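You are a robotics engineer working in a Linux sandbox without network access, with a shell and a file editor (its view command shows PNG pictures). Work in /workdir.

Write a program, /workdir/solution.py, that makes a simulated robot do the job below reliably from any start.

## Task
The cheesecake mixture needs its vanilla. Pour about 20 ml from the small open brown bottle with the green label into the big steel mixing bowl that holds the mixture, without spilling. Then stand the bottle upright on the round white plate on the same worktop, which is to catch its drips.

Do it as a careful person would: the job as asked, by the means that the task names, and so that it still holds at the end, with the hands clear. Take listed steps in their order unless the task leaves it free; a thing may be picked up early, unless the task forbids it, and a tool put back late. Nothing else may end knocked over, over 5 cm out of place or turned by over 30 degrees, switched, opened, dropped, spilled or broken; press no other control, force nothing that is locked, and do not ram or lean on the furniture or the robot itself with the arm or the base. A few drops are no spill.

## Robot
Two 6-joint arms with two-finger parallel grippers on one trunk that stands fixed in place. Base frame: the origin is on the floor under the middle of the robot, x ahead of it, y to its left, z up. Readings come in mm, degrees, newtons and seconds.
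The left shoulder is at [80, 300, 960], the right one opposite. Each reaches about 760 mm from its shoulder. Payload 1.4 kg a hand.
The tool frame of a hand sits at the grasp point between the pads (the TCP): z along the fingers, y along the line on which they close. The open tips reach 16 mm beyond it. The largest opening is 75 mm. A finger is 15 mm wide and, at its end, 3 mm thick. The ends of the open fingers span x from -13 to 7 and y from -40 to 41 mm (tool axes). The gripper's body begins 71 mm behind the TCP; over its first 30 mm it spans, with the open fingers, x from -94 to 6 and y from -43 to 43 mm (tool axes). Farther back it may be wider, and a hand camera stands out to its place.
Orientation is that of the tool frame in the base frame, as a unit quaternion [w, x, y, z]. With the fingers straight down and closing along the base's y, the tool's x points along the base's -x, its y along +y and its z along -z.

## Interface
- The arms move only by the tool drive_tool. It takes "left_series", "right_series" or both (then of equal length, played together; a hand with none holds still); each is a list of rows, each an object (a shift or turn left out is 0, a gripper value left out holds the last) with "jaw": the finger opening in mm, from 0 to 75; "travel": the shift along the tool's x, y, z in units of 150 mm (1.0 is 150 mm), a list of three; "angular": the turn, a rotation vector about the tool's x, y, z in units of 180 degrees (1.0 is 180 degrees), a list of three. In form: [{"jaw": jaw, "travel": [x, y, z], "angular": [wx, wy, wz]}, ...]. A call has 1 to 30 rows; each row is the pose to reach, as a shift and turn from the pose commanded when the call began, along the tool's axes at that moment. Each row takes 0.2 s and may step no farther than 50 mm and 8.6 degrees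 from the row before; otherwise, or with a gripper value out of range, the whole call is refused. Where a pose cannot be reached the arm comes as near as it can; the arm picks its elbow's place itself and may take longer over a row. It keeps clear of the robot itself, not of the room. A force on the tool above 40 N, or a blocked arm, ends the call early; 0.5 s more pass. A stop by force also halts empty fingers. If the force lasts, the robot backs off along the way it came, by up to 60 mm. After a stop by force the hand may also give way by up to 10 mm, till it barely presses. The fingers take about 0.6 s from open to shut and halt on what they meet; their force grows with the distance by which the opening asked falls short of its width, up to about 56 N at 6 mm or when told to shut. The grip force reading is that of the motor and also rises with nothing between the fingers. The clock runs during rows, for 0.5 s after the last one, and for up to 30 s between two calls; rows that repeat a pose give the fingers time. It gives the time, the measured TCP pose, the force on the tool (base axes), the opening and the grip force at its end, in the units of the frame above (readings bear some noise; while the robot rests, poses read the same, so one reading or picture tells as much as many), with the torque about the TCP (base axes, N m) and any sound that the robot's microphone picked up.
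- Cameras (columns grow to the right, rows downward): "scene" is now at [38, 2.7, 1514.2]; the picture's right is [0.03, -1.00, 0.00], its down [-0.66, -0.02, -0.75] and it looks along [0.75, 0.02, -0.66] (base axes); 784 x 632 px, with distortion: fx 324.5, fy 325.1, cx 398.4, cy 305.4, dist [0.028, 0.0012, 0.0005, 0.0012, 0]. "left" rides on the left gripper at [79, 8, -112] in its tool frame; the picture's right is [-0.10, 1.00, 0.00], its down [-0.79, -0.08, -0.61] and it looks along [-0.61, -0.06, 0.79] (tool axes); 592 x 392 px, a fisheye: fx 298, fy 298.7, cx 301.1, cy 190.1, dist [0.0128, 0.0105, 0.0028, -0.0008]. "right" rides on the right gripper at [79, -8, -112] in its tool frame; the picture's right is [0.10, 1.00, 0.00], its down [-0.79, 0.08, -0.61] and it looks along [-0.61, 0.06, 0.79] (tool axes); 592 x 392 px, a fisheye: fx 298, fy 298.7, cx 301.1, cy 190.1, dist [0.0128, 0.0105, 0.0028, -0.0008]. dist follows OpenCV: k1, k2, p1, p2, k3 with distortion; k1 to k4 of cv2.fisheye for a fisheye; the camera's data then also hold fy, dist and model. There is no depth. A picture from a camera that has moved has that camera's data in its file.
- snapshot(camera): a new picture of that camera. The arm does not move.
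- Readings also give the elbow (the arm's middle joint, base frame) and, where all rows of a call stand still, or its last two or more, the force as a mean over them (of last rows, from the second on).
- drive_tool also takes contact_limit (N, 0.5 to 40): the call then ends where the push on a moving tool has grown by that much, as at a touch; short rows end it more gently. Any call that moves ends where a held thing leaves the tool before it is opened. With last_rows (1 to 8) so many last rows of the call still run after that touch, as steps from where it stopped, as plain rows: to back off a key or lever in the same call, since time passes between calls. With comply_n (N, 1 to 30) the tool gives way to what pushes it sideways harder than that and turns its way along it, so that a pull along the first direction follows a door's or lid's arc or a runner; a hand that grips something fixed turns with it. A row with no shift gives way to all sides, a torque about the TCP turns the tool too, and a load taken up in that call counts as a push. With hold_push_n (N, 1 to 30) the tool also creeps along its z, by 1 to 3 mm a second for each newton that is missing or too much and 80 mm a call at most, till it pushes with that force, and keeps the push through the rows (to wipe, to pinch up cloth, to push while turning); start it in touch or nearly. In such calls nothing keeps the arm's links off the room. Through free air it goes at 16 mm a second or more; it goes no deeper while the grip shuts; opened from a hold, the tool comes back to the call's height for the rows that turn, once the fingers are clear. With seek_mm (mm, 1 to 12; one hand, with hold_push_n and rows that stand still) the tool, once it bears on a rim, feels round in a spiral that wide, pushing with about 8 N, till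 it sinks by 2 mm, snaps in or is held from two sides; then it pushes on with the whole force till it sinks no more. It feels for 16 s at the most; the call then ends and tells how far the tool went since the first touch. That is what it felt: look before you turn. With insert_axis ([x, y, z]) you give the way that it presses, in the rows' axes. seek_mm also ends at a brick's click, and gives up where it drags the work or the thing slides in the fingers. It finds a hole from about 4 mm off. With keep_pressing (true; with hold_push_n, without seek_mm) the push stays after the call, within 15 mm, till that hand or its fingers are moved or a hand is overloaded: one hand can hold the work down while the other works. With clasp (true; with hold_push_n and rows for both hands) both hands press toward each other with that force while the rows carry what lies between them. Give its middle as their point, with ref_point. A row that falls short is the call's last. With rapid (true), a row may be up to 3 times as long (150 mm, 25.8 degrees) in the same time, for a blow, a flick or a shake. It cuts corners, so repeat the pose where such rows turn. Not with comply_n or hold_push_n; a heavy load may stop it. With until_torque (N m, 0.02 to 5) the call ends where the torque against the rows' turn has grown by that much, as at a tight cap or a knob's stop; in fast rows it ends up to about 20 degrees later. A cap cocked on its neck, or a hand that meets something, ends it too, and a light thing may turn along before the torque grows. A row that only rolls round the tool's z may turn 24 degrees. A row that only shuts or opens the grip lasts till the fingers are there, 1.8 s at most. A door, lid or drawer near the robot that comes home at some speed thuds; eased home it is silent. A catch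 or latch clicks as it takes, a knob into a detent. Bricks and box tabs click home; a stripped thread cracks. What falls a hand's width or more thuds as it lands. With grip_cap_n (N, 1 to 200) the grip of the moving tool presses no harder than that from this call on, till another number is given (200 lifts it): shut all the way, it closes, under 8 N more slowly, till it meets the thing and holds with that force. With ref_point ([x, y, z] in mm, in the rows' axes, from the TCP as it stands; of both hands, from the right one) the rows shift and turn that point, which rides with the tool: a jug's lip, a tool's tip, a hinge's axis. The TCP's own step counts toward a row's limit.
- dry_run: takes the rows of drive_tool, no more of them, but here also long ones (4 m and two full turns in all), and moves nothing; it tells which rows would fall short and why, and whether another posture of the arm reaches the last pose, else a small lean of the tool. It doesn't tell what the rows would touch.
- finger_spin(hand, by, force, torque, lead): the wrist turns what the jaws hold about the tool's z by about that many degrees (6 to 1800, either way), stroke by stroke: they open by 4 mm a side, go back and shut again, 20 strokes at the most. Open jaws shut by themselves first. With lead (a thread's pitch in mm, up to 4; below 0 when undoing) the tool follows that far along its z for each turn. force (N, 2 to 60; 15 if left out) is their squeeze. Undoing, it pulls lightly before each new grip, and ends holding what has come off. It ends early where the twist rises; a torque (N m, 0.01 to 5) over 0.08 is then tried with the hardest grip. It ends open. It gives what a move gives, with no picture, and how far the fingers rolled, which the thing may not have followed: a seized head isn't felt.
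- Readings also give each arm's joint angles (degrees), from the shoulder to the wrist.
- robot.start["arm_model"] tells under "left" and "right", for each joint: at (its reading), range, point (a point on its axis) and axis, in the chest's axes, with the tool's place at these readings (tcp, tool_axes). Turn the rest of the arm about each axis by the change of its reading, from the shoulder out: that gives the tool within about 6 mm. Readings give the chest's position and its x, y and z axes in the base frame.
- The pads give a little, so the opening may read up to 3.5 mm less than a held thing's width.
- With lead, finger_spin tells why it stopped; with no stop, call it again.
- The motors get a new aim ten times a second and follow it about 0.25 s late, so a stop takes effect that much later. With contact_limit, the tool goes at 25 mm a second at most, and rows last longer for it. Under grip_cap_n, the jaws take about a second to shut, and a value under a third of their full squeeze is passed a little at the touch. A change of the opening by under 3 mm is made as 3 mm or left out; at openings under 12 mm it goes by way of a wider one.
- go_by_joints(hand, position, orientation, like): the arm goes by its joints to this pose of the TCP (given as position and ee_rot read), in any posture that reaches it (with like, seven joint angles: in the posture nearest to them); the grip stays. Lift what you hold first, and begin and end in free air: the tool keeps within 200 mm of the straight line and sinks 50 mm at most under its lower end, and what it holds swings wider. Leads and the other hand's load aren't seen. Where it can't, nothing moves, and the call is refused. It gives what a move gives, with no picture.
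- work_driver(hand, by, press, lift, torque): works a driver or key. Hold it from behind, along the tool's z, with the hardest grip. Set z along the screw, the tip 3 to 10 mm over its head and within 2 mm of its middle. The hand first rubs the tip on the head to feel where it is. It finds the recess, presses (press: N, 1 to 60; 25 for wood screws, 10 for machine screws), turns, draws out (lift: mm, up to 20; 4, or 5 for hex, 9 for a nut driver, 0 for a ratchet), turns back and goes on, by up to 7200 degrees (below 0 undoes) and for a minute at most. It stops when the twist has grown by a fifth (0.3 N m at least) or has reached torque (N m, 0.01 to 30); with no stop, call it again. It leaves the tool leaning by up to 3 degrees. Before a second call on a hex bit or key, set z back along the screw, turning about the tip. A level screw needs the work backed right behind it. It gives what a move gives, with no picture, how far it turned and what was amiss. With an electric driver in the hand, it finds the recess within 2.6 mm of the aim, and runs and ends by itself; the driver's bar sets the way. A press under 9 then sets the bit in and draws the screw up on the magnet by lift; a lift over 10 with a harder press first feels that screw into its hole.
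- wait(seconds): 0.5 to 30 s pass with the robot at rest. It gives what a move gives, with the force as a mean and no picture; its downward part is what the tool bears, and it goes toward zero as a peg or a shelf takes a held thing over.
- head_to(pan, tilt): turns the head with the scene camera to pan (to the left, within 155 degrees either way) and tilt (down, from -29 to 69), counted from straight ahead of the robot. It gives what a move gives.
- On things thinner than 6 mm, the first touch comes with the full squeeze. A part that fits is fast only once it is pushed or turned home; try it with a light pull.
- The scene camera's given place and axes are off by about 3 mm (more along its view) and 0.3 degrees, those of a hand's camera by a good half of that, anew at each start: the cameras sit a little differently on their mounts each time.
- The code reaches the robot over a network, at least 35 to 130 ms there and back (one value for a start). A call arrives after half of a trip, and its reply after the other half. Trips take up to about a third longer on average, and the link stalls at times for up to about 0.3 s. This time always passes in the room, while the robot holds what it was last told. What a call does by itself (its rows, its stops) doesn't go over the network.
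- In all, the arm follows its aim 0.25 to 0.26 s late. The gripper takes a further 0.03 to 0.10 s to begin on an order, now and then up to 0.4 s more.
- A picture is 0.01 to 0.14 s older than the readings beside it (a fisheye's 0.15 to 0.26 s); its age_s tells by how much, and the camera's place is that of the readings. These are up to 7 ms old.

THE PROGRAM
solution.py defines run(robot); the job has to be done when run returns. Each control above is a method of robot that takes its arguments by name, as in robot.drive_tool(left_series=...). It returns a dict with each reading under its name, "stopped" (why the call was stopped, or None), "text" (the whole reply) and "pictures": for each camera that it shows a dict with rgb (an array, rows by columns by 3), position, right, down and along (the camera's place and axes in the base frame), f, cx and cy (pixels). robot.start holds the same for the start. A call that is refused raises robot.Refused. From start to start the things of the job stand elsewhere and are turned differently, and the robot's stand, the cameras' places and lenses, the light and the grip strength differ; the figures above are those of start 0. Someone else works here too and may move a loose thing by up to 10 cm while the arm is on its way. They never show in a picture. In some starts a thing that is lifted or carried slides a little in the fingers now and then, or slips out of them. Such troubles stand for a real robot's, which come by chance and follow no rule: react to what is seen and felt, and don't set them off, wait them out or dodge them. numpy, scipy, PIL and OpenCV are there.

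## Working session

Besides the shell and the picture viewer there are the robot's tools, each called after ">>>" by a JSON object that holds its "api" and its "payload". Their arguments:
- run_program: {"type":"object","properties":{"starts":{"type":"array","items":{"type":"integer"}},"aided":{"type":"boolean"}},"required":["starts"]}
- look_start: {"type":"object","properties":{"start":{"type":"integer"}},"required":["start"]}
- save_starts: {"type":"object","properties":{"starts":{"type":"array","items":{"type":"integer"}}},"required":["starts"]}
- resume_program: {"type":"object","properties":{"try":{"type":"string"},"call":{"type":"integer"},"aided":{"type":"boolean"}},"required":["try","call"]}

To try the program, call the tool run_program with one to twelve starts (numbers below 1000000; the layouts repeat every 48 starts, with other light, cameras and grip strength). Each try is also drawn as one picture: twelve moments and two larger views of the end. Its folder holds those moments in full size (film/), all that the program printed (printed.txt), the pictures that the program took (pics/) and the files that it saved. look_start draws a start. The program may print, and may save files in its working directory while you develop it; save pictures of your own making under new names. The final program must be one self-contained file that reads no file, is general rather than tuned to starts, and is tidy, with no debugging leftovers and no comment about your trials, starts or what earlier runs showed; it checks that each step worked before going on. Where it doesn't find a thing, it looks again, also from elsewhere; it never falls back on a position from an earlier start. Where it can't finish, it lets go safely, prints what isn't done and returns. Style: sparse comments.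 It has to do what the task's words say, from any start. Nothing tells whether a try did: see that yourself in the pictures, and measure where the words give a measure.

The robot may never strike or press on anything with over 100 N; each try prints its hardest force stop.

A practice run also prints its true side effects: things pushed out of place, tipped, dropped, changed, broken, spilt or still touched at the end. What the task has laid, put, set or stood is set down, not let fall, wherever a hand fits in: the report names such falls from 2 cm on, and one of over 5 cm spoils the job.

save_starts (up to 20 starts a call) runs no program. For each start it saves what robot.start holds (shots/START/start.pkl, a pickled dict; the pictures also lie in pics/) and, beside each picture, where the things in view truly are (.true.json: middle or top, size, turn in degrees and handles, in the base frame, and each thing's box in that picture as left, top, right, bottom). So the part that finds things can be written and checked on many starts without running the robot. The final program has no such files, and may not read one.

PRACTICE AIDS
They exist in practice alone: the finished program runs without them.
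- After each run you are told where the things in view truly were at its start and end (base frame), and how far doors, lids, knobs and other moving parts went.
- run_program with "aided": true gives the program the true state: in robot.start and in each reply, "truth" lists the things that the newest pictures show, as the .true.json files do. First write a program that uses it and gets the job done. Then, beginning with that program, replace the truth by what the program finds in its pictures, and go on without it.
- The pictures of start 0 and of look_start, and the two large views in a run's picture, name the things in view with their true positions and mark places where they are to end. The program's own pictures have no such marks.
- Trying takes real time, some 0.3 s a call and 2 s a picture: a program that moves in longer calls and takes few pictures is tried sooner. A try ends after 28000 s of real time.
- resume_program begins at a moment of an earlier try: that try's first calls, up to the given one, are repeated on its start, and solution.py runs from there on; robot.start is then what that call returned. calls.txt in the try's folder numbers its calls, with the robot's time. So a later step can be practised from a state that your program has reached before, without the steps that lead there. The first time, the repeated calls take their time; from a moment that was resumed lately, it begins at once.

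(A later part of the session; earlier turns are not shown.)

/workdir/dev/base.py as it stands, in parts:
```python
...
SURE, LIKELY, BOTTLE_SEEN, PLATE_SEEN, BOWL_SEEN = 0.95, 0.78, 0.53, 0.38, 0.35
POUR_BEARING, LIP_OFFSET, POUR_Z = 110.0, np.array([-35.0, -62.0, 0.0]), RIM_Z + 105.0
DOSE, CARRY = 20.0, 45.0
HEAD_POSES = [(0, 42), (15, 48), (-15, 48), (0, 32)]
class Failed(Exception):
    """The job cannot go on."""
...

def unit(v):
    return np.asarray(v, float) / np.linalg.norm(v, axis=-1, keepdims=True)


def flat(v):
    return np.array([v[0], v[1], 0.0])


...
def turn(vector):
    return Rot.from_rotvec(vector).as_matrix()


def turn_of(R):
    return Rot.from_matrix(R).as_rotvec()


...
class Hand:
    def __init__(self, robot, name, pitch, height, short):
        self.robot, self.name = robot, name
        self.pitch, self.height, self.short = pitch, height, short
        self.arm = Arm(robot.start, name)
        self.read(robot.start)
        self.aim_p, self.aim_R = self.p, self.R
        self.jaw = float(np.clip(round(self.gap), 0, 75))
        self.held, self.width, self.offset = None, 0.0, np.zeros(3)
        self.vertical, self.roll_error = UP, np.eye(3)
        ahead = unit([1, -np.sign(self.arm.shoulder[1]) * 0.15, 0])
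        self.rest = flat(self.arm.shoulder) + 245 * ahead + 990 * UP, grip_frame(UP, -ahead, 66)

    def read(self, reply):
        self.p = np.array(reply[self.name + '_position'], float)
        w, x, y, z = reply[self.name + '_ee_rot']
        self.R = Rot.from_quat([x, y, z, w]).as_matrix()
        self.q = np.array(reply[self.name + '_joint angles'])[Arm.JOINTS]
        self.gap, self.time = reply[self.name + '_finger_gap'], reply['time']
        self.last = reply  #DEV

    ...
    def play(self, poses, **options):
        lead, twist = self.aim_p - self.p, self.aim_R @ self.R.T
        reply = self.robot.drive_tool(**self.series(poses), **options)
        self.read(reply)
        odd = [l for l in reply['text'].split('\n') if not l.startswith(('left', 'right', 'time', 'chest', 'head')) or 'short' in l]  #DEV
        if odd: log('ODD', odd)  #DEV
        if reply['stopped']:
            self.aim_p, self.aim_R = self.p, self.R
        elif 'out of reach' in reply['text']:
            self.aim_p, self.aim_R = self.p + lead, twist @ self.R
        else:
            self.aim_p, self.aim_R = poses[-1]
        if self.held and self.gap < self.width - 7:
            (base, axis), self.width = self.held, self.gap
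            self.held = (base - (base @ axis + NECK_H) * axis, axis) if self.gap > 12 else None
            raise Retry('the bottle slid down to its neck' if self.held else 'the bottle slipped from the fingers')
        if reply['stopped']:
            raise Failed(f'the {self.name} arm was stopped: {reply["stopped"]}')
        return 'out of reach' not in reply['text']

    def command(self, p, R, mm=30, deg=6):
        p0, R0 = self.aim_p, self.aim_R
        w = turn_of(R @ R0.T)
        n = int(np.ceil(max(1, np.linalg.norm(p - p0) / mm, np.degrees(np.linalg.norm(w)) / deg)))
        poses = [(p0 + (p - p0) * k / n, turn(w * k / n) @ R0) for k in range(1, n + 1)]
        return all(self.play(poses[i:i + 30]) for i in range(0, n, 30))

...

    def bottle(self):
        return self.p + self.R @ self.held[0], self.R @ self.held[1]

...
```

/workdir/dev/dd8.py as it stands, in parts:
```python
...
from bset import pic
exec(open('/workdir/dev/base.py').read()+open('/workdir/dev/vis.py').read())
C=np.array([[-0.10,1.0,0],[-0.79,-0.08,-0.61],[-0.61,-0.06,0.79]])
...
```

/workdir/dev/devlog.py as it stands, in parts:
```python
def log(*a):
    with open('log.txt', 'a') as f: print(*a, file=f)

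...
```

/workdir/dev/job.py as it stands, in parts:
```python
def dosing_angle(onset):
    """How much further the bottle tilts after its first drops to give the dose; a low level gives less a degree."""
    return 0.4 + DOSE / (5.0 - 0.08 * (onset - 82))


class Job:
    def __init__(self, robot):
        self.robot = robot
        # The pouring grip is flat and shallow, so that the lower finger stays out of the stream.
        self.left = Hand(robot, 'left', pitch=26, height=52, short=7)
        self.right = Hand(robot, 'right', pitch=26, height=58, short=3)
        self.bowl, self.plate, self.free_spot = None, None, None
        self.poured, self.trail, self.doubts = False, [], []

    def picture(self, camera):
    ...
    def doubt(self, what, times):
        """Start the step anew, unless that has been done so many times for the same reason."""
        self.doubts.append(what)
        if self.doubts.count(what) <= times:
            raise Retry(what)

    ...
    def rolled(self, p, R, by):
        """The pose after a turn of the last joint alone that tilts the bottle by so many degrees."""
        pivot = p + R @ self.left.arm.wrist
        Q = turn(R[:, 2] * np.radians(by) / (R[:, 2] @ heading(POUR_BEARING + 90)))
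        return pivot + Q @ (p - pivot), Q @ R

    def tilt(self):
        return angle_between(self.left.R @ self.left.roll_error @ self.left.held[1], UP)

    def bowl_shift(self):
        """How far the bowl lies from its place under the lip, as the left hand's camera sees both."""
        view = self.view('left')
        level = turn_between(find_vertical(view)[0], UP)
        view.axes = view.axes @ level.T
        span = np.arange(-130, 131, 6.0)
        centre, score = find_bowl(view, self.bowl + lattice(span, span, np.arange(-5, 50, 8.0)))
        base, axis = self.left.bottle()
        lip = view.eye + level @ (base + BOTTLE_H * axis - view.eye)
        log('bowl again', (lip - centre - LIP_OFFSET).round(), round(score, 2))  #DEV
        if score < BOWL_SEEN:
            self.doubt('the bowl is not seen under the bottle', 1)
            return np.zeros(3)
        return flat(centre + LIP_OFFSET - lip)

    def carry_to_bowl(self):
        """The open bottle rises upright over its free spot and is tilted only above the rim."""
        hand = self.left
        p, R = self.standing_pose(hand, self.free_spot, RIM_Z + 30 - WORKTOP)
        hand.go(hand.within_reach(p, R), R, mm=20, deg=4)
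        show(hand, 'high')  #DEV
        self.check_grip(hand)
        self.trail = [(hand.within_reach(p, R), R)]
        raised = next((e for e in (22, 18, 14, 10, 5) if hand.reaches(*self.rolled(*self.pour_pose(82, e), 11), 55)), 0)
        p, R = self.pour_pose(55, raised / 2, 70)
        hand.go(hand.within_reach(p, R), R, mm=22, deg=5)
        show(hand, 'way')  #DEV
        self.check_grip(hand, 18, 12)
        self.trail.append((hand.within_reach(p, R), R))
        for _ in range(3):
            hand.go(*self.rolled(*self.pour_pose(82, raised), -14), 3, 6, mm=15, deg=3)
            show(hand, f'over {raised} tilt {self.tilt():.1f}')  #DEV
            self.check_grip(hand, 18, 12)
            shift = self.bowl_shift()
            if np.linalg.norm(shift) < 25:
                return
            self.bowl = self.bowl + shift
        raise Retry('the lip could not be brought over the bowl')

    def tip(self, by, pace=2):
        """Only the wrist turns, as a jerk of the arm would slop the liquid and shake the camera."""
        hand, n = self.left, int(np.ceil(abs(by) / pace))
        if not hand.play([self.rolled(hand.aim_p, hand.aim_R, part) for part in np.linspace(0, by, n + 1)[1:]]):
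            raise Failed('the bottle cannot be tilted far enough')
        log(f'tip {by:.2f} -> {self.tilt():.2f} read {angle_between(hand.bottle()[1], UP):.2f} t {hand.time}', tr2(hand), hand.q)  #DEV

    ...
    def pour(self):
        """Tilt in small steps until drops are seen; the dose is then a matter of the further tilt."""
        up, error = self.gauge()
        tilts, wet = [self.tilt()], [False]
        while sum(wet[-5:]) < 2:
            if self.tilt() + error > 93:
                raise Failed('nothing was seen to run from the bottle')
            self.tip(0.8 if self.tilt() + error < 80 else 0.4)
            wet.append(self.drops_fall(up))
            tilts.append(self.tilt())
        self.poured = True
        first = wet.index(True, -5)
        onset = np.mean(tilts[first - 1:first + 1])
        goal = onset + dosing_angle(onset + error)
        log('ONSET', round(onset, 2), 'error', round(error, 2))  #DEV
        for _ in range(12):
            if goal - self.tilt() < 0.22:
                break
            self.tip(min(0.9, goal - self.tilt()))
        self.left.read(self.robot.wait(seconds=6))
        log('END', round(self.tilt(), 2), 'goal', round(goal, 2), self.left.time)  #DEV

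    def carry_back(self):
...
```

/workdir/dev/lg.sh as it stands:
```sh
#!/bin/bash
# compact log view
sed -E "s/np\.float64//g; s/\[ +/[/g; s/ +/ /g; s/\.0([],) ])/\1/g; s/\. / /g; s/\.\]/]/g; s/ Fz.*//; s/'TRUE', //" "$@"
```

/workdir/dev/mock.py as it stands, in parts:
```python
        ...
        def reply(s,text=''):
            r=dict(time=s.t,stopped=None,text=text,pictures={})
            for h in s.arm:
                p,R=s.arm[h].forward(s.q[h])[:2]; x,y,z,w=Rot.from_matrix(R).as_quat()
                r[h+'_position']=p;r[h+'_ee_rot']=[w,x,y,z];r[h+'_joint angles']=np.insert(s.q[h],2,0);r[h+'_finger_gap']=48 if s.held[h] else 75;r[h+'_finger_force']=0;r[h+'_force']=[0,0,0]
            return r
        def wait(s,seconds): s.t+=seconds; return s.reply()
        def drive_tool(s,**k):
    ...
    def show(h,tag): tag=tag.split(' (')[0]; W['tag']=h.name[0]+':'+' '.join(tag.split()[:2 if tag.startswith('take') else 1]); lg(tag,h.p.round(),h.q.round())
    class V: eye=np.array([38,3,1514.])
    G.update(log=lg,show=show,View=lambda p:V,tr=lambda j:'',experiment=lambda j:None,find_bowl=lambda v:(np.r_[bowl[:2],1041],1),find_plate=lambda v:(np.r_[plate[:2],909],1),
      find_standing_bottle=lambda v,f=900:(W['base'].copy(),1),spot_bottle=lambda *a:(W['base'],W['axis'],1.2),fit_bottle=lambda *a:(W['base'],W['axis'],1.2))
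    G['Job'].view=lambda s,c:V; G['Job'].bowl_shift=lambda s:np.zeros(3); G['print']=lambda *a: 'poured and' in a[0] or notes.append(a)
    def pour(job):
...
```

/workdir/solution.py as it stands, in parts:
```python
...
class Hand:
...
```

```bash
cd /workdir && grep -B4 -A2 "blocked" runs/008_start0/log.txt | cut -c1-260; sed -n '158,166p' runs/023_start1/calls.txt; dev/lg.sh runs/023_start12/log.txt | grep -E "^tip|^over" | cut -c1-150;  dev/lg.sh runs/023_start43/log.txt | grep -E "^tip|^over" | cut -c1-150
```

```text
tilt 77.00 | t 37.9 p [ 734.  159. 1172.] err [-53. -32.  29.] [12.7  2.5 -0.9] q [ 5. 66.  1. 34. 78. 81.] gap 46.9 Fz -6.0
tilt 78.83 | t 40.5 p [ 734.  158. 1177.] err [-53. -32.  32.] [12.8  2.7 -1.1] q [ 5. 66.  1. 33. 77. 83.] gap 46.9 Fz -6.6
tilt 78.83 | t 44.1 p [ 734.  158. 1177.] err [-53. -32.  29.] [14.7  3.2 -1.1] q [ 5. 66.  1. 33. 77. 83.] gap 46.9 Fz -6.4
tilt 62.58 | t 56.1 p [ 727.  169. 1143.] err [-59. -24.  19.] [11.2  1.9  0.1] q [ 6. 62.  6. 39. 83. 68.] gap 46.2 Fz -7.4
ODD ['stops so far: 1', 'stopped in row 10 (left hand): the arm was blocked (arm near the other arm); the commanded pose is now the measured one']
158 106.0 s snapshot
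159 107.9 s drive_tool
160 109.4 s drive_tool
161 112.0 s wait
162 113.2 s drive_tool
163 116.5 s drive_tool
164 116.6 s snapshot
165 116.9 s snapshot
166 119.2 s drive_tool
over 14 tilt 68 | t 27.5 p [708 169 1129] err [4 -1 -38] [1 5 -0.1] q [8 38 56 13 92 73] gap 47.5
tip 5.68 -> 73.52 read 73.26 t 29.5 ([702, 179, 1144], 73, 1095) [8.3 37.9 55.7 12.4 92.3 79.1]
tip 1.46 -> 74.76 read 74.51 t 32.1 ([702, 179, 1146], 75, 1097) [8.3 37.8 55.7 12.4 92.3 80.6]
tip 1.66 -> 76.53 read 76.29 t 34.7 ([702, 179, 1147], 76, 1100) [8.3 37.8 55.5 12.5 92.3 82.6]
tip 1.39 -> 78.15 read 77.91 t 37.3 ([702, 179, 1150], 78, 1104) [8.3 37.7 55.6 12.2 92.3 84.3]
tip 0.80 -> 78.86 read 78.63 t 39.9 ([702, 178, 1151], 79, 1105) [8.3 37.8 55.6 12.1 92.1 84.9]
tip 0.80 -> 79.53 read 79.30 t 42 ([703, 179, 1151], 79, 1107) [8.3 37.7 55.6 12.1 92.3 85.8]
tip 0.80 -> 80.57 read 80.35 t 44.2 ([702, 179, 1151], 80, 1108) [8.4 37.5 56.1 11.7 92.4 86.9]
tip 0.40 -> 80.64 read 80.42 t 46.2 ([702, 179, 1150], 80, 1106) [8.3 37.6 56 12.3 92.2 87.2]
tip 0.40 -> 81.15 read 80.94 t 48.3 ([702, 179, 1151], 81, 1107) [8.3 37.6 56 12.2 92.2 87.8]
tip 0.40 -> 81.65 read 81.44 t 50.3 ([702, 179, 1151], 81, 1108) [8.2 37.5 56 12.2 92.1 88.3]
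tip 0.40 -> 81.86 read 81.65 t 52.4 ([702, 180, 1152], 82, 1110) [8.3 37.5 55.8 12.4 92.5 88.6]
tip 0.40 -> 82.22 read 82.02 t 54.5 ([702, 180, 1153], 82, 1110) [8.2 37.5 55.8 12.3 92.4 89 ]
tip 0.40 -> 82.81 read 82.61 t 56.5 ([702, 180, 1154], 83, 1112) [8.3 37.5 55.8 12.2 92.4 89.6]
tip 0.40 -> 82.93 read 82.73 t 58.6 ([702, 180, 1154], 83, 1112) [8.3 37.5 55.8 12.2 92.4 89.7]
tip 0.40 -> 83.68 read 83.49 t 60.7 ([702, 179, 1155], 84, 1114) [8.2 37.5 55.8 12.2 92.2 90.6]
tip 0.40 -> 83.83 read 83.63 t 62.8 ([702, 179, 1155], 84, 1114) [8.2 37.4 55.9 12.1 92.3 90.8]
tip 0.40 -> 84.57 read 84.37 t 65 ([702, 179, 1155], 84, 1116) [8.3 37.4 55.8 12.1 92.1 91.5]
tip 0.40 -> 84.78 read 84.59 t 67.1 ([703, 179, 1156], 85, 1116) [8.4 37.4 55.9 11.9 92.4 91.7]
tip 0.40 -> 84.96 read 84.77 t 69.2 ([702, 179, 1155], 85, 1116) [8.3 37.4 55.9 12.2 92.2 92.1]
tip 0.40 -> 85.79 read 85.61 t 71.5 ([703, 179, 1156], 86, 1118) [8.3 37.4 55.9 12.1 92.3 93.1]
tip 0.40 -> 86.04 read 85.85 t 73.6 ([703, 180, 1156], 86, 1118) [8.3 37.4 56 11.9 92.3 93.3]
tip 0.40 -> 86.32 read 86.15 t 75.7 ([702, 180, 1156], 86, 1117) [8.3 37.4 55.9 12.3 92.3 93.6]
tip 0.40 -> 86.39 read 86.21 t 77.8 ([702, 180, 1156], 86, 1118) [8.3 37.4 56 12.1 92.3 93.8]
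tip 0.90 -> 87.60 read 87.43 t 79.9 ([703, 180, 1157], 87, 1120) [8.3 37.3 56 12.1 92.4 95.2]
tip 0.90 -> 88.34 read 88.18 t 80.7 ([703, 179, 1158], 88, 1122) [8.2 37.4 55.9 12.2 92.1 96 ]
tip 0.90 -> 89.20 read 89.04 t 81.4 ([703, 180, 1159], 89, 1123) [8.3 37.3 56 12.1 92.4 97 ]
tip 0.90 -> 90.47 read 90.32 t 82.3 ([703, 180, 1160], 90, 1126) [8.3 37.3 56 11.9 92.3 98.3]
tip 0.39 -> 90.68 read 90.53 t 83 ([703, 180, 1160], 91, 1125) [8.3 37.3 56 11.9 92.3 98.7]
tip -24.80 -> 66.51 read 66.20 t 91.5 ([700, 182, 1147], 66, 1092) [8.3 37.3 55.9 11.8 92.3 70.9]
over 18 tilt 68.2 | t 36.2 p [670 139 1155] err [2 -0 -36] [1.6 4.9 0.2] q [12 32 57 20 95 77] gap 47
tip 5.51 -> 73.22 read 72.94 t 38.6 ([676, 137, 1146], 72, 1094) [12.3 32 57.2 20.5 95.3 83.2]
tip 3.21 -> 76.64 read 76.32 t 41.6 ([677, 137, 1149], 75, 1100) [12.3 32 57.2 20.5 95.2 87.2]
tip 1.26 -> 77.91 read 77.59 t 44.3 ([678, 137, 1151], 76, 1104) [12.3 32 57.2 20.2 95.2 88.5]
tip 1.52 -> 79.50 read 79.16 t 47.1 ([678, 137, 1152], 78, 1106) [12.4 31.9 57.1 20.5 95.3 90.4]
tip 0.80 -> 80.24 read 79.89 t 49.9 ([678, 137, 1153], 79, 1108) [12.3 31.9 57.1 20.5 95.2 91.2]
tip 0.80 -> 80.92 read 80.56 t 53 ([679, 137, 1155], 79, 1109) [12.3 31.9 57.1 20.4 95.2 92.1]
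tip 0.80 -> 81.86 read 81.50 t 56.4 ([679, 137, 1156], 80, 1111) [12.3 31.9 57.1 20.5 95.2 93.1]
tip 0.40 -> 82.34 read 81.97 t 59.5 ([679, 137, 1157], 81, 1113) [12.2 31.8 56.9 20.5 95.1 93.6]
tip 0.40 -> 82.97 read 82.60 t 62.5 ([679, 137, 1160], 81, 1117) [12.2 31.8 56.5 20.7 95.1 94.2]
tip 0.40 -> 83.12 read 82.75 t 65.4 ([679, 137, 1161], 81, 1118) [12.2 31.8 56.5 20.6 95.1 94.3]
tip 0.40 -> 83.61 read 83.23 t 68.4 ([679, 137, 1162], 82, 1119) [12.3 31.8 56.5 20.6 95.2 94.9]
tip 0.40 -> 84.10 read 83.71 t 71.5 ([679, 137, 1162], 82, 1120) [12.3 31.8 56.5 20.6 95 95.4]
tip 0.90 -> 84.89 read 84.50 t 74.8 ([679, 137, 1163], 83, 1121) [12.2 31.8 56.5 20.6 95 96.4]
tip 0.90 -> 85.77 read 85.36 t 75.7 ([679, 137, 1164], 84, 1123) [12.1 31.8 56.4 20.7 95 97.3]
tip 0.90 -> 86.84 read 86.42 t 76.6 ([680, 137, 1165], 85, 1125) [12.2 31.8 56.3 20.9 95 98.6]
tip 0.90 -> 87.60 read 87.18 t 77.4 ([680, 137, 1166], 86, 1127) [12.3 31.8 56.3 20.7 95 99.5]
tip -21.58 -> 66.62 read 66.44 t 85.7 ([673, 139, 1150], 66, 1094) [12.2 31.6 56.6 20.7 95 75.1]
```

```bash
cd /workdir && cat > dev/x_block.py <<'EOF'
def run(robot):
    h = Hand(robot, 'left', 26, 52, 7)
    print(h.q, h.p.round(1), robot.start['left_force'] if 'left_force' in robot.start else None)
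EOF
cat > /tmp/blk.py <<'EOF'
import numpy as np
def run(robot):
    r = robot.wait(seconds=0.5)
    print(r['left_position'], r['left_joint angles'], r['left_force'], r['left_wrist_torque'])
    for k in range(8):
        r = robot.drive_tool(left_series=[{'jaw': 0, 'travel': [0, 0, 0], 'angular': [0, 0, SIGN*0.45/180]}])
        print(r['time'], r['stopped'], r['left_position'], r['left_joint angles'], r['left_force'], r['left_wrist_torque'])
SIGN=1
EOF
cp solution.py /tmp/sol_keep.py; cp /tmp/blk.py solution.py; cat runs/023_start1/printed.txt | tail -5
```

```text
the bowl is not seen under the bottle; trying again
Not done: the bottle is not standing on the plate and the vanilla is not poured, because the left arm was stopped: stopped in row 1 (left hand): the arm was blocked; the commanded pose is now the measured one.
```

>>> {"api": "resume_program", "payload": {"try": "023_start1", "call": 158, "aided": true}}

```text
start 1: the program ran to its end; ended at 114 s after 9 calls; force stops 0; side effects: vanilla bottle tipped; vanilla bottle is still touched; picture: runs/024_start1/film.png
truly, at the start (base frame, mm): vanilla extract bottle middle [549.0, 106.0, 962.0], turned -88.0 degrees; steel mixing bowl middle [685.0, 266.0, 973.0], turned -45.0 degrees; side plate middle [697.0, -187.0, 910.0], turned 126.0 degrees; hand mixer middle [463.0, 361.0, 1002.0], turned -26.0 degrees; beater middle [563.0, 294.0, 1057.0], turned 64.0 degrees; beater middle [579.0, 326.0, 1057.0], turned 64.0 degrees; front left ring key middle [678.0, 162.0, 903.0], slid to -0.0 (shut 0.0, open 2.0); back left ring key middle [697.0, 144.0, 903.0], slid to -0.0 (shut 0.0, open 2.0); front right ring key middle [715.0, 125.0, 903.0], slid to -0.0 (shut 0.0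, open 2.0); back right ring key middle [733.0, 107.0, 903.0], slid to -0.0 (shut 0.0, open 2.0); right pan cupboard door middle [427.0, 321.0, 509.0], turned to 0.0 degrees (shut 0.0, open 92.0); hob minus key middle [759.0, 81.0, 903.0], slid to -0.0 (shut 0.0, open 2.0); bamboo chopping board middle [642.0, 542.0, 911.0], turned -47.0 degrees; hob plus key middle [779.0, 61.0, 903.0], slid to -0.0 (shut 0.0, open 2.0); strawberry middle [617.0, 589.0, 941.0], turned -25.0 degrees; top baking drawer middle [799.0, -170.0, 756.0], slid to 0.0 (shut 0.0, open 380.0)
truly, at the end (base frame, mm): vanilla extract bottle middle [681.0, 128.0, 1151.0], turned -4.0 degrees; steel mixing bowl middle [685.0, 266.0, 973.0], turned -45.0 degrees; side plate middle [697.0, -187.0, 910.0], turned 126.0 degrees; beater middle [563.0, 294.0, 1057.0], turned 64.0 degrees; beater middle [579.0, 326.0, 1057.0], turned 64.0 degrees; back left ring key middle [697.0, 144.0, 903.0], slid to -0.0 (shut 0.0, open 2.0); front right ring key middle [715.0, 125.0, 903.0], slid to -0.0 (shut 0.0, open 2.0); front left ring key middle [678.0, 162.0, 903.0], slid to -0.0 (shut 0.0, open 2.0); back right ring key middle [733.0, 107.0, 903.0], slid to -0.0 (shut 0.0, open 2.0); hob minus key middle [759.0, 81.0, 903.0], slid to -0.0 (shut 0.0, open 2.0); hob plus key middle [779.0, 61.0, 903.0], slid to -0.0 (shut 0.0, open 2.0); hob power key middle [805.0, 35.0, 903.0], slid to -0.0 (shut 0.0, open 2.0); mixer cord middle [881.0, 151.0, 909.0]; hand mixer middle [463.0, 361.0, 1002.0], turned -26.0 degrees; black bottle cap middle [820.0, -113.0, 908.0], turned -45.0 degrees; beater eject button middle [409.0, 387.0, 1062.0], slid to -0.0 (shut 0.0, open 5.0)
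truly, parts that move: front left ring key slides from 0 (shut) to 2 (open) mm: -0 at the start, -0 to -0 on the way, -0 at the end; back left ring key slides from 0 (shut) to 2 (open) mm: -0 at the start, -0 to -0 on the way, -0 at the end; front right ring key slides from 0 (shut) to 2 (open) mm: -0 at the start, -0 to -0 on the way, -0 at the end; back right ring key slides from 0 (shut) to 2 (open) mm: -0 at the start, -0 to -0 on the way, -0 at the end; right pan cupboard door turns from 0 (shut) to 92 (open) degrees: 0 at the start, 0 to 0 on the way, 0 at the end; hob minus key slides from 0 (shut) to 2 (open) mm: -0 at the start, -0 to -0 on the way, -0 at the end; hob plus key slides from 0 (shut) to 2 (open) mm: -0 at the start, -0 to -0 on the way, -0 at the end; top baking drawer slides from 0 (shut) to 380 (open) mm: 0 at the start, 0 to 0 on the way, 0 at the end
[669.6, 124.3, 1182.9] [15.2, 28.7, 0.0, 64.4, 12.2, 101.3, 103.1] [1.7, -0.5, -0.8] [0.03, 0.01, -0.05]
108.0 None [669.8, 124.3, 1182.9] [15.2, 28.7, 0.0, 64.4, 12.0, 101.2, 102.9] [-3.2, 1.4, -3.9] [0.0, -0.05, -0.02]
108.8 None [669.3, 125.3, 1181.7] [15.1, 28.7, 0.0, 64.4, 12.4, 101.2, 102.7] [-0.1, -0.2, -1.9] [-0.03, -0.05, 0.03]
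109.6 None [669.3, 125.7, 1182.2] [15.1, 28.7, 0.0, 64.4, 12.3, 101.2, 102.3] [0.0, 0.3, -2.9] [-0.05, -0.01, 0.05]
110.5 None [669.0, 125.3, 1182.5] [15.1, 28.7, 0.0, 64.3, 12.3, 101.3, 101.9] [-2.7, 0.6, -4.4] [-0.04, -0.02, -0.01]
111.3 None [669.0, 125.4, 1182.8] [15.1, 28.7, 0.0, 64.2, 12.3, 101.2, 101.4] [-0.4, -0.2, -1.7] [-0.04, 0.03, 0.0]
112.1 None [668.8, 125.0, 1182.5] [15.1, 28.7, 0.0, 64.2, 12.3, 101.3, 101.0] [-7.8, 0.4, -7.6] [-0.04, -0.05, -0.02]
113.0 None [668.8, 125.3, 1182.7] [15.1, 28.7, 0.0, 64.2, 12.3, 101.3, 100.7] [-0.5, 0.4, -2.8] [-0.06, 0.02, 0.04]
113.8 None [668.7, 125.3, 1183.0] [15.1, 28.7, 0.0, 64.1, 12.3, 101.3, 100.1] [-2.7, 0.6, -5.1] [-0.05, -0.04, 0.03]
```

```bash
cd /workdir && sed -i 's/^SIGN=1/SIGN=-1/' solution.py && sed -i 's/range(8)/range(5)/' solution.py
```

```text
(no output)
```

>>> {"api": "resume_program", "payload": {"try": "023_start1", "call": 158, "aided": true}}

```text
start 1: the program ran to its end; ended at 111 s after 6 calls; force stops 0; side effects: vanilla bottle tipped; vanilla bottle is still touched; picture: runs/025_start1/film.png
truly, at the start (base frame, mm): vanilla extract bottle middle [549.0, 106.0, 962.0], turned -88.0 degrees; steel mixing bowl middle [685.0, 266.0, 973.0], turned -45.0 degrees; side plate middle [697.0, -187.0, 910.0], turned 126.0 degrees; hand mixer middle [463.0, 361.0, 1002.0], turned -26.0 degrees; beater middle [563.0, 294.0, 1057.0], turned 64.0 degrees; beater middle [579.0, 326.0, 1057.0], turned 64.0 degrees; front left ring key middle [678.0, 162.0, 903.0], slid to -0.0 (shut 0.0, open 2.0); back left ring key middle [697.0, 144.0, 903.0], slid to -0.0 (shut 0.0, open 2.0); front right ring key middle [715.0, 125.0, 903.0], slid to -0.0 (shut 0.0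, open 2.0); back right ring key middle [733.0, 107.0, 903.0], slid to -0.0 (shut 0.0, open 2.0); right pan cupboard door middle [427.0, 321.0, 509.0], turned to 0.0 degrees (shut 0.0, open 92.0); hob minus key middle [759.0, 81.0, 903.0], slid to -0.0 (shut 0.0, open 2.0); bamboo chopping board middle [642.0, 542.0, 911.0], turned -47.0 degrees; hob plus key middle [779.0, 61.0, 903.0], slid to -0.0 (shut 0.0, open 2.0); strawberry middle [617.0, 589.0, 941.0], turned -25.0 degrees; top baking drawer middle [799.0, -170.0, 756.0], slid to 0.0 (shut 0.0, open 380.0)
truly, at the end (base frame, mm): vanilla extract bottle middle [682.0, 128.0, 1151.0], turned 9.0 degrees; steel mixing bowl middle [685.0, 266.0, 973.0], turned -45.0 degrees; side plate middle [697.0, -187.0, 910.0], turned 126.0 degrees; beater middle [563.0, 294.0, 1057.0], turned 64.0 degrees; beater middle [579.0, 326.0, 1057.0], turned 64.0 degrees; back left ring key middle [697.0, 144.0, 903.0], slid to -0.0 (shut 0.0, open 2.0); front right ring key middle [715.0, 125.0, 903.0], slid to -0.0 (shut 0.0, open 2.0); front left ring key middle [678.0, 162.0, 903.0], slid to -0.0 (shut 0.0, open 2.0); back right ring key middle [733.0, 107.0, 903.0], slid to -0.0 (shut 0.0, open 2.0); hob minus key middle [759.0, 81.0, 903.0], slid to -0.0 (shut 0.0, open 2.0); hob plus key middle [779.0, 61.0, 903.0], slid to -0.0 (shut 0.0, open 2.0); hob power key middle [805.0, 35.0, 903.0], slid to -0.0 (shut 0.0, open 2.0); mixer cord middle [881.0, 151.0, 909.0]; hand mixer middle [463.0, 361.0, 1002.0], turned -26.0 degrees; black bottle cap middle [820.0, -113.0, 908.0], turned -45.0 degrees; beater eject button middle [409.0, 387.0, 1062.0], slid to -0.0 (shut 0.0, open 5.0)
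truly, parts that move: front left ring key slides from 0 (shut) to 2 (open) mm: -0 at the start, -0 to -0 on the way, -0 at the end; back left ring key slides from 0 (shut) to 2 (open) mm: -0 at the start, -0 to -0 on the way, -0 at the end; front right ring key slides from 0 (shut) to 2 (open) mm: -0 at the start, -0 to -0 on the way, -0 at the end; back right ring key slides from 0 (shut) to 2 (open) mm: -0 at the start, -0 to -0 on the way, -0 at the end; right pan cupboard door turns from 0 (shut) to 92 (open) degrees: 0 at the start, 0 to 0 on the way, 0 at the end; hob minus key slides from 0 (shut) to 2 (open) mm: -0 at the start, -0 to -0 on the way, -0 at the end; hob plus key slides from 0 (shut) to 2 (open) mm: -0 at the start, -0 to -0 on the way, -0 at the end; top baking drawer slides from 0 (shut) to 380 (open) mm: 0 at the start, 0 to 0 on the way, 0 at the end
[669.4, 124.2, 1183.0] [15.2, 28.7, 0.0, 64.4, 12.2, 101.3, 103.1] [3.2, -0.9, -1.4] [0.0, 0.01, -0.01]
108.0 None [669.3, 123.7, 1182.9] [15.3, 28.7, 0.0, 64.4, 12.2, 101.4, 103.4] [-4.6, 1.6, -4.4] [0.0, -0.06, -0.06]
108.9 None [669.3, 123.9, 1183.6] [15.3, 28.7, 0.0, 64.4, 12.2, 101.4, 103.9] [-1.7, -0.1, -1.8] [0.02, -0.03, -0.09]
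109.7 None [669.7, 124.4, 1183.8] [15.2, 28.7, 0.0, 64.4, 12.2, 101.4, 104.1] [3.9, -0.1, -0.5] [0.04, 0.03, -0.07]
110.6 None [670.0, 125.2, 1184.5] [15.2, 28.7, 0.0, 64.4, 12.1, 101.3, 104.9] [6.0, -1.0, 1.1] [0.05, 0.06, -0.02]
111.4 None [670.0, 124.6, 1184.4] [15.2, 28.7, 0.0, 64.5, 12.0, 101.4, 105.2] [8.1, -1.9, 0.5] [0.06, -0.01, -0.08]
```

```bash
cd /workdir && mkdir -p dev/v5 && cp dev/base.py dev/vis.py dev/job.py dev/v5/ && python3 - <<'EOF'
import re
b=open('dev/base.py').read()
b=b.replace('''def unit(v):''','''class Stopped(Retry):
    """A move was cut short."""


def unit(v):''',1)
b=b.replace('''        if reply['stopped']:
            raise Failed(f'the {self.name} arm was stopped: {reply["stopped"]}')
''','''        if reply['stopped']:
            self.stops += 1
            raise (Stopped if self.stops < 5 else Failed)(f'the {self.name} arm was stopped ({reply["stopped"]})')
''')
b=b.replace("self.held, self.width, self.offset = None, 0.0, np.zeros(3)\n","self.held, self.width, self.offset, self.stops = None, 0.0, np.zeros(3), 0\n")
b=b.replace('''    def bottle(self):''','''    def ease(self):
        """Give up the part of the lead that only served to overcome the joints' friction."""
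        self.command(self.p + 0.75 * (self.aim_p - self.p), turn(0.75 * turn_of(self.aim_R @ self.R.T)) @ self.R)

    def bottle(self):''')
open('dev/base.py','w').write(b)

j=open('dev/job.py').read()
j=j.replace('''def dosing_angle(onset):
    """How much further the bottle tilts after its first drops to give the dose; a low level gives less a degree."""
    return 0.4 + DOSE / (5.0 - 0.08 * (onset - 82))
''','''def ml_per_degree(onset):
    """What further tilt yields once it runs; a low level, which runs later, gives less."""
    return 5.0 - 0.08 * (onset - 82)
''')
j=j.replace('''        self.poured, self.trail, self.doubts = False, [], []
''','''        self.due, self.trail, self.doubts = DOSE, [], []

    @property
    def poured(self):
        return self.due < 4
''')
j=j.replace('''        if score < BOWL_SEEN:
            self.doubt('the bowl is not seen under the bottle', 1)
            return np.zeros(3)
        return flat(centre + LIP_OFFSET - lip)
''','''        shift = flat(centre + LIP_OFFSET - lip)
        if score > BOWL_SEEN * (0.7 if np.linalg.norm(shift) < 40 else 1):
            return shift
        self.doubt('the bowl is not seen under the bottle', 1)
        return np.zeros(3)
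''')
j=j.replace('''            show(hand, f'over {raised} tilt {self.tilt():.1f}')  #DEV
''','''            show(hand, f'over {raised} tilt {self.tilt():.1f}')  #DEV
            hand.ease()
            show(hand, f'eased tilt {self.tilt():.1f}')  #DEV
''')
j=j.replace('''        if not hand.play([self.rolled(hand.aim_p, hand.aim_R, part) for part in np.linspace(0, by, n + 1)[1:]]):
            raise Failed('the bottle cannot be tilted far enough')
''','''        poses = [self.rolled(hand.aim_p, hand.aim_R, part) for part in np.linspace(0, by, n + 1)[1:]]
        try:
            reached = hand.play(poses)
        except Stopped:
            reached = hand.command(*poses[-1], mm=6, deg=1)
        if not reached:
            raise Failed('the bottle cannot be tilted far enough')
''')
j=j.replace('''        self.poured = True
        first = wet.index(True, -5)
        onset = np.mean(tilts[first - 1:first + 1])
        goal = onset + dosing_angle(onset + error)
        log('ONSET', round(onset, 2), 'error', round(error, 2))  #DEV
        for _ in range(12):
            if goal - self.tilt() < 0.22:
                break
            self.tip(min(0.9, goal - self.tilt()))
''','''        first = wet.index(True, -5)
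        onset = np.mean(tilts[first - 1:first + 1]) + FIRST_DROPS
        rate = ml_per_degree(onset + error)
        goal = onset + self.due / rate
        log('ONSET', round(onset - FIRST_DROPS, 2), 'error', round(error, 2))  #DEV
        for _ in range(12):
            self.due = (goal - self.tilt()) * rate
            if self.due < 1:
                break
            self.tip(min(0.9, goal - self.tilt()))
''')
open('dev/job.py','w').write(j)
b=open('dev/base.py').read()
b=b.replace("DOSE, CARRY = 20.0, 45.0","DOSE, FIRST_DROPS, CARRY = 20.0, 0.6, 45.0")
open('dev/base.py','w').write(b)
EOF
grep -n "poured" dev/job.py; python3 dev/build.py dev; cat dev/mock.py | head -50
```

```text
16:    def poured(self):
286:        return on_plate if self.poured and on_plate is not None else self.free_spot
345:        if self.poured and self.plate_spot(self.right) is not None:
358:        if not self.poured and hand is self.left:
364:        goal = self.hover_over_plate(hand) if self.poured else None
390:            if self.poured and apart(spot, self.plate) < 45:
412:        undone = 'the bottle is not standing on the plate' + ('' if job.poured else ' and the vanilla is not poured')
415:        print('The vanilla is poured and the bottle stands on the plate.')
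"""Kinematic mock: runs solution.py with true places instead of vision, reports clearances."""
import sys, json, pickle, numpy as np
__name__='x'
exec(open('/workdir/dev/geo.py').read())
src=open('/workdir/solution.py').read()
ES=[]
def one(s,verbose=False):
    d=pickle.load(open(f'/workdir/shots/{s}/start.pkl','rb'))
    T={x['name']:np.array(x['centre'],float) for x in json.load(open(f'/workdir/shots/{s}/pics/000_scene.true.json'))['things']}
    G={}; exec(src,G); bowl=T['steel mixing bowl']; plate=T['side plate']
    W=dict(base=np.r_[T['vanilla extract bottle'][:2],900.],axis=UP,tag='start'); worst={}; notes=[]
    def note(k,v):
        if v<worst.get(k,(1e9,))[0]: worst[k]=(round(v),W['tag'])
    class R_:
        start=d
        class Refused(Exception): pass
        def __init__(s):
            s.arm={h:Arm(d,h) for h in('left','right')}; s.q={h:s.arm[h].at.copy() for h in s.arm}; s.aim={h:s.arm[h].forward(s.q[h])[:2] for h in s.arm}; s.held={h:None for h in s.arm}; s.t=0
        def reply(s,text=''):
            r=dict(time=s.t,stopped=None,text=text,pictures={})
            for h in s.arm:
                p,R=s.arm[h].forward(s.q[h])[:2]; x,y,z,w=Rot.from_matrix(R).as_quat()
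                r[h+'_position']=p;r[h+'_ee_rot']=[w,x,y,z];r[h+'_joint angles']=np.insert(s.q[h],2,0);r[h+'_finger_gap']=48 if s.held[h] else 75;r[h+'_finger_force']=0;r[h+'_force']=[0,0,0]
            return r
        def wait(s,seconds): s.t+=seconds; return s.reply()
        def drive_tool(s,**k):
            h='left' if 'left_series' in k else 'right'; p0,R0=s.aim[h]; o='right' if h=='left' else 'left'
            for row in k[h+'_series']:
                p=p0+R0@np.array(row['travel'])*150; R=R0@turn(np.array(row['angular'])*np.pi); pp=p.copy()
                if s.held[h]:
                    b=p+R@s.held[h][0]; fl=909 if np.linalg.norm((b-plate)[:2])<90 else 900
                    pp[2]+=max(0,fl-b[2])
                q=s.arm[h].solve(pp,R,s.q[h],14)
                if q is None: notes.append(('unreach',h,W['tag'])); return s.reply('out of reach')
                s.q[h]=q; s.aim[h]=p,R; s.t+=.2; p=pp
                if row['jaw']<40 and not s.held[h]: s.held[h]=R.T@(W['base']-p),R.T@W['axis']
                if row['jaw']>60: s.held[h]=None
                if s.held[h]: W['base'],W['axis']=p+R@s.held[h][0],R@s.held[h][1]
                B=body(s.arm[h],q,s.held[h]); rim,be,mx=clear(B,bowl); note('rim',rim);note('beat',be);note('mix',mx);note('elbow',q[2])
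                P=B[:,:3]-[bowl[0],bowl[1],0]; low=P[:,2]<1030
                if low.any(): note('wall',(np.hypot(P[low,0],P[low,1])-np.interp(P[low,2],[900,950,1030],[85,120,132])-B[low,3]).min())
                B0=body(s.arm[h],q); on=np.hypot(*(B0[:,:2]-plate[:2]).T)<99+B0[:,3]
                if on.any(): note('plate',(B0[on,2]-B0[on,3]).min()-919)
                E=np.array([(-400,230),(-339,130),(-230,24),(-167,-102),(-250,-373),(173,-721),(900,0),(0,900)],np.float32)+np.float32(bowl[:2])
                lowp=[b for b in B0 if b[2]-b[3]<905]
                for b in lowp: note('top',-cv2.pointPolygonTest(E.reshape(-1,1,2),(float(b[0]),float(b[1])),True)-b[3])
                O=body(s.arm[o],s.q[o]); note('arms',(np.linalg.norm(B[:,None,:3]-O[None,:,:3],axis=-1)-B[:,None,3]-O[None,:,3]).min())
                if not s.held[h] and np.linalg.norm(p-W['base']-62*UP)>110: note('bottle',(seg(B0[:,:3],W['base'],W['base']+110*UP)-B0[:,3]-24).min())
            s.t+=.5; return s.reply()
    def lg(*a):
```

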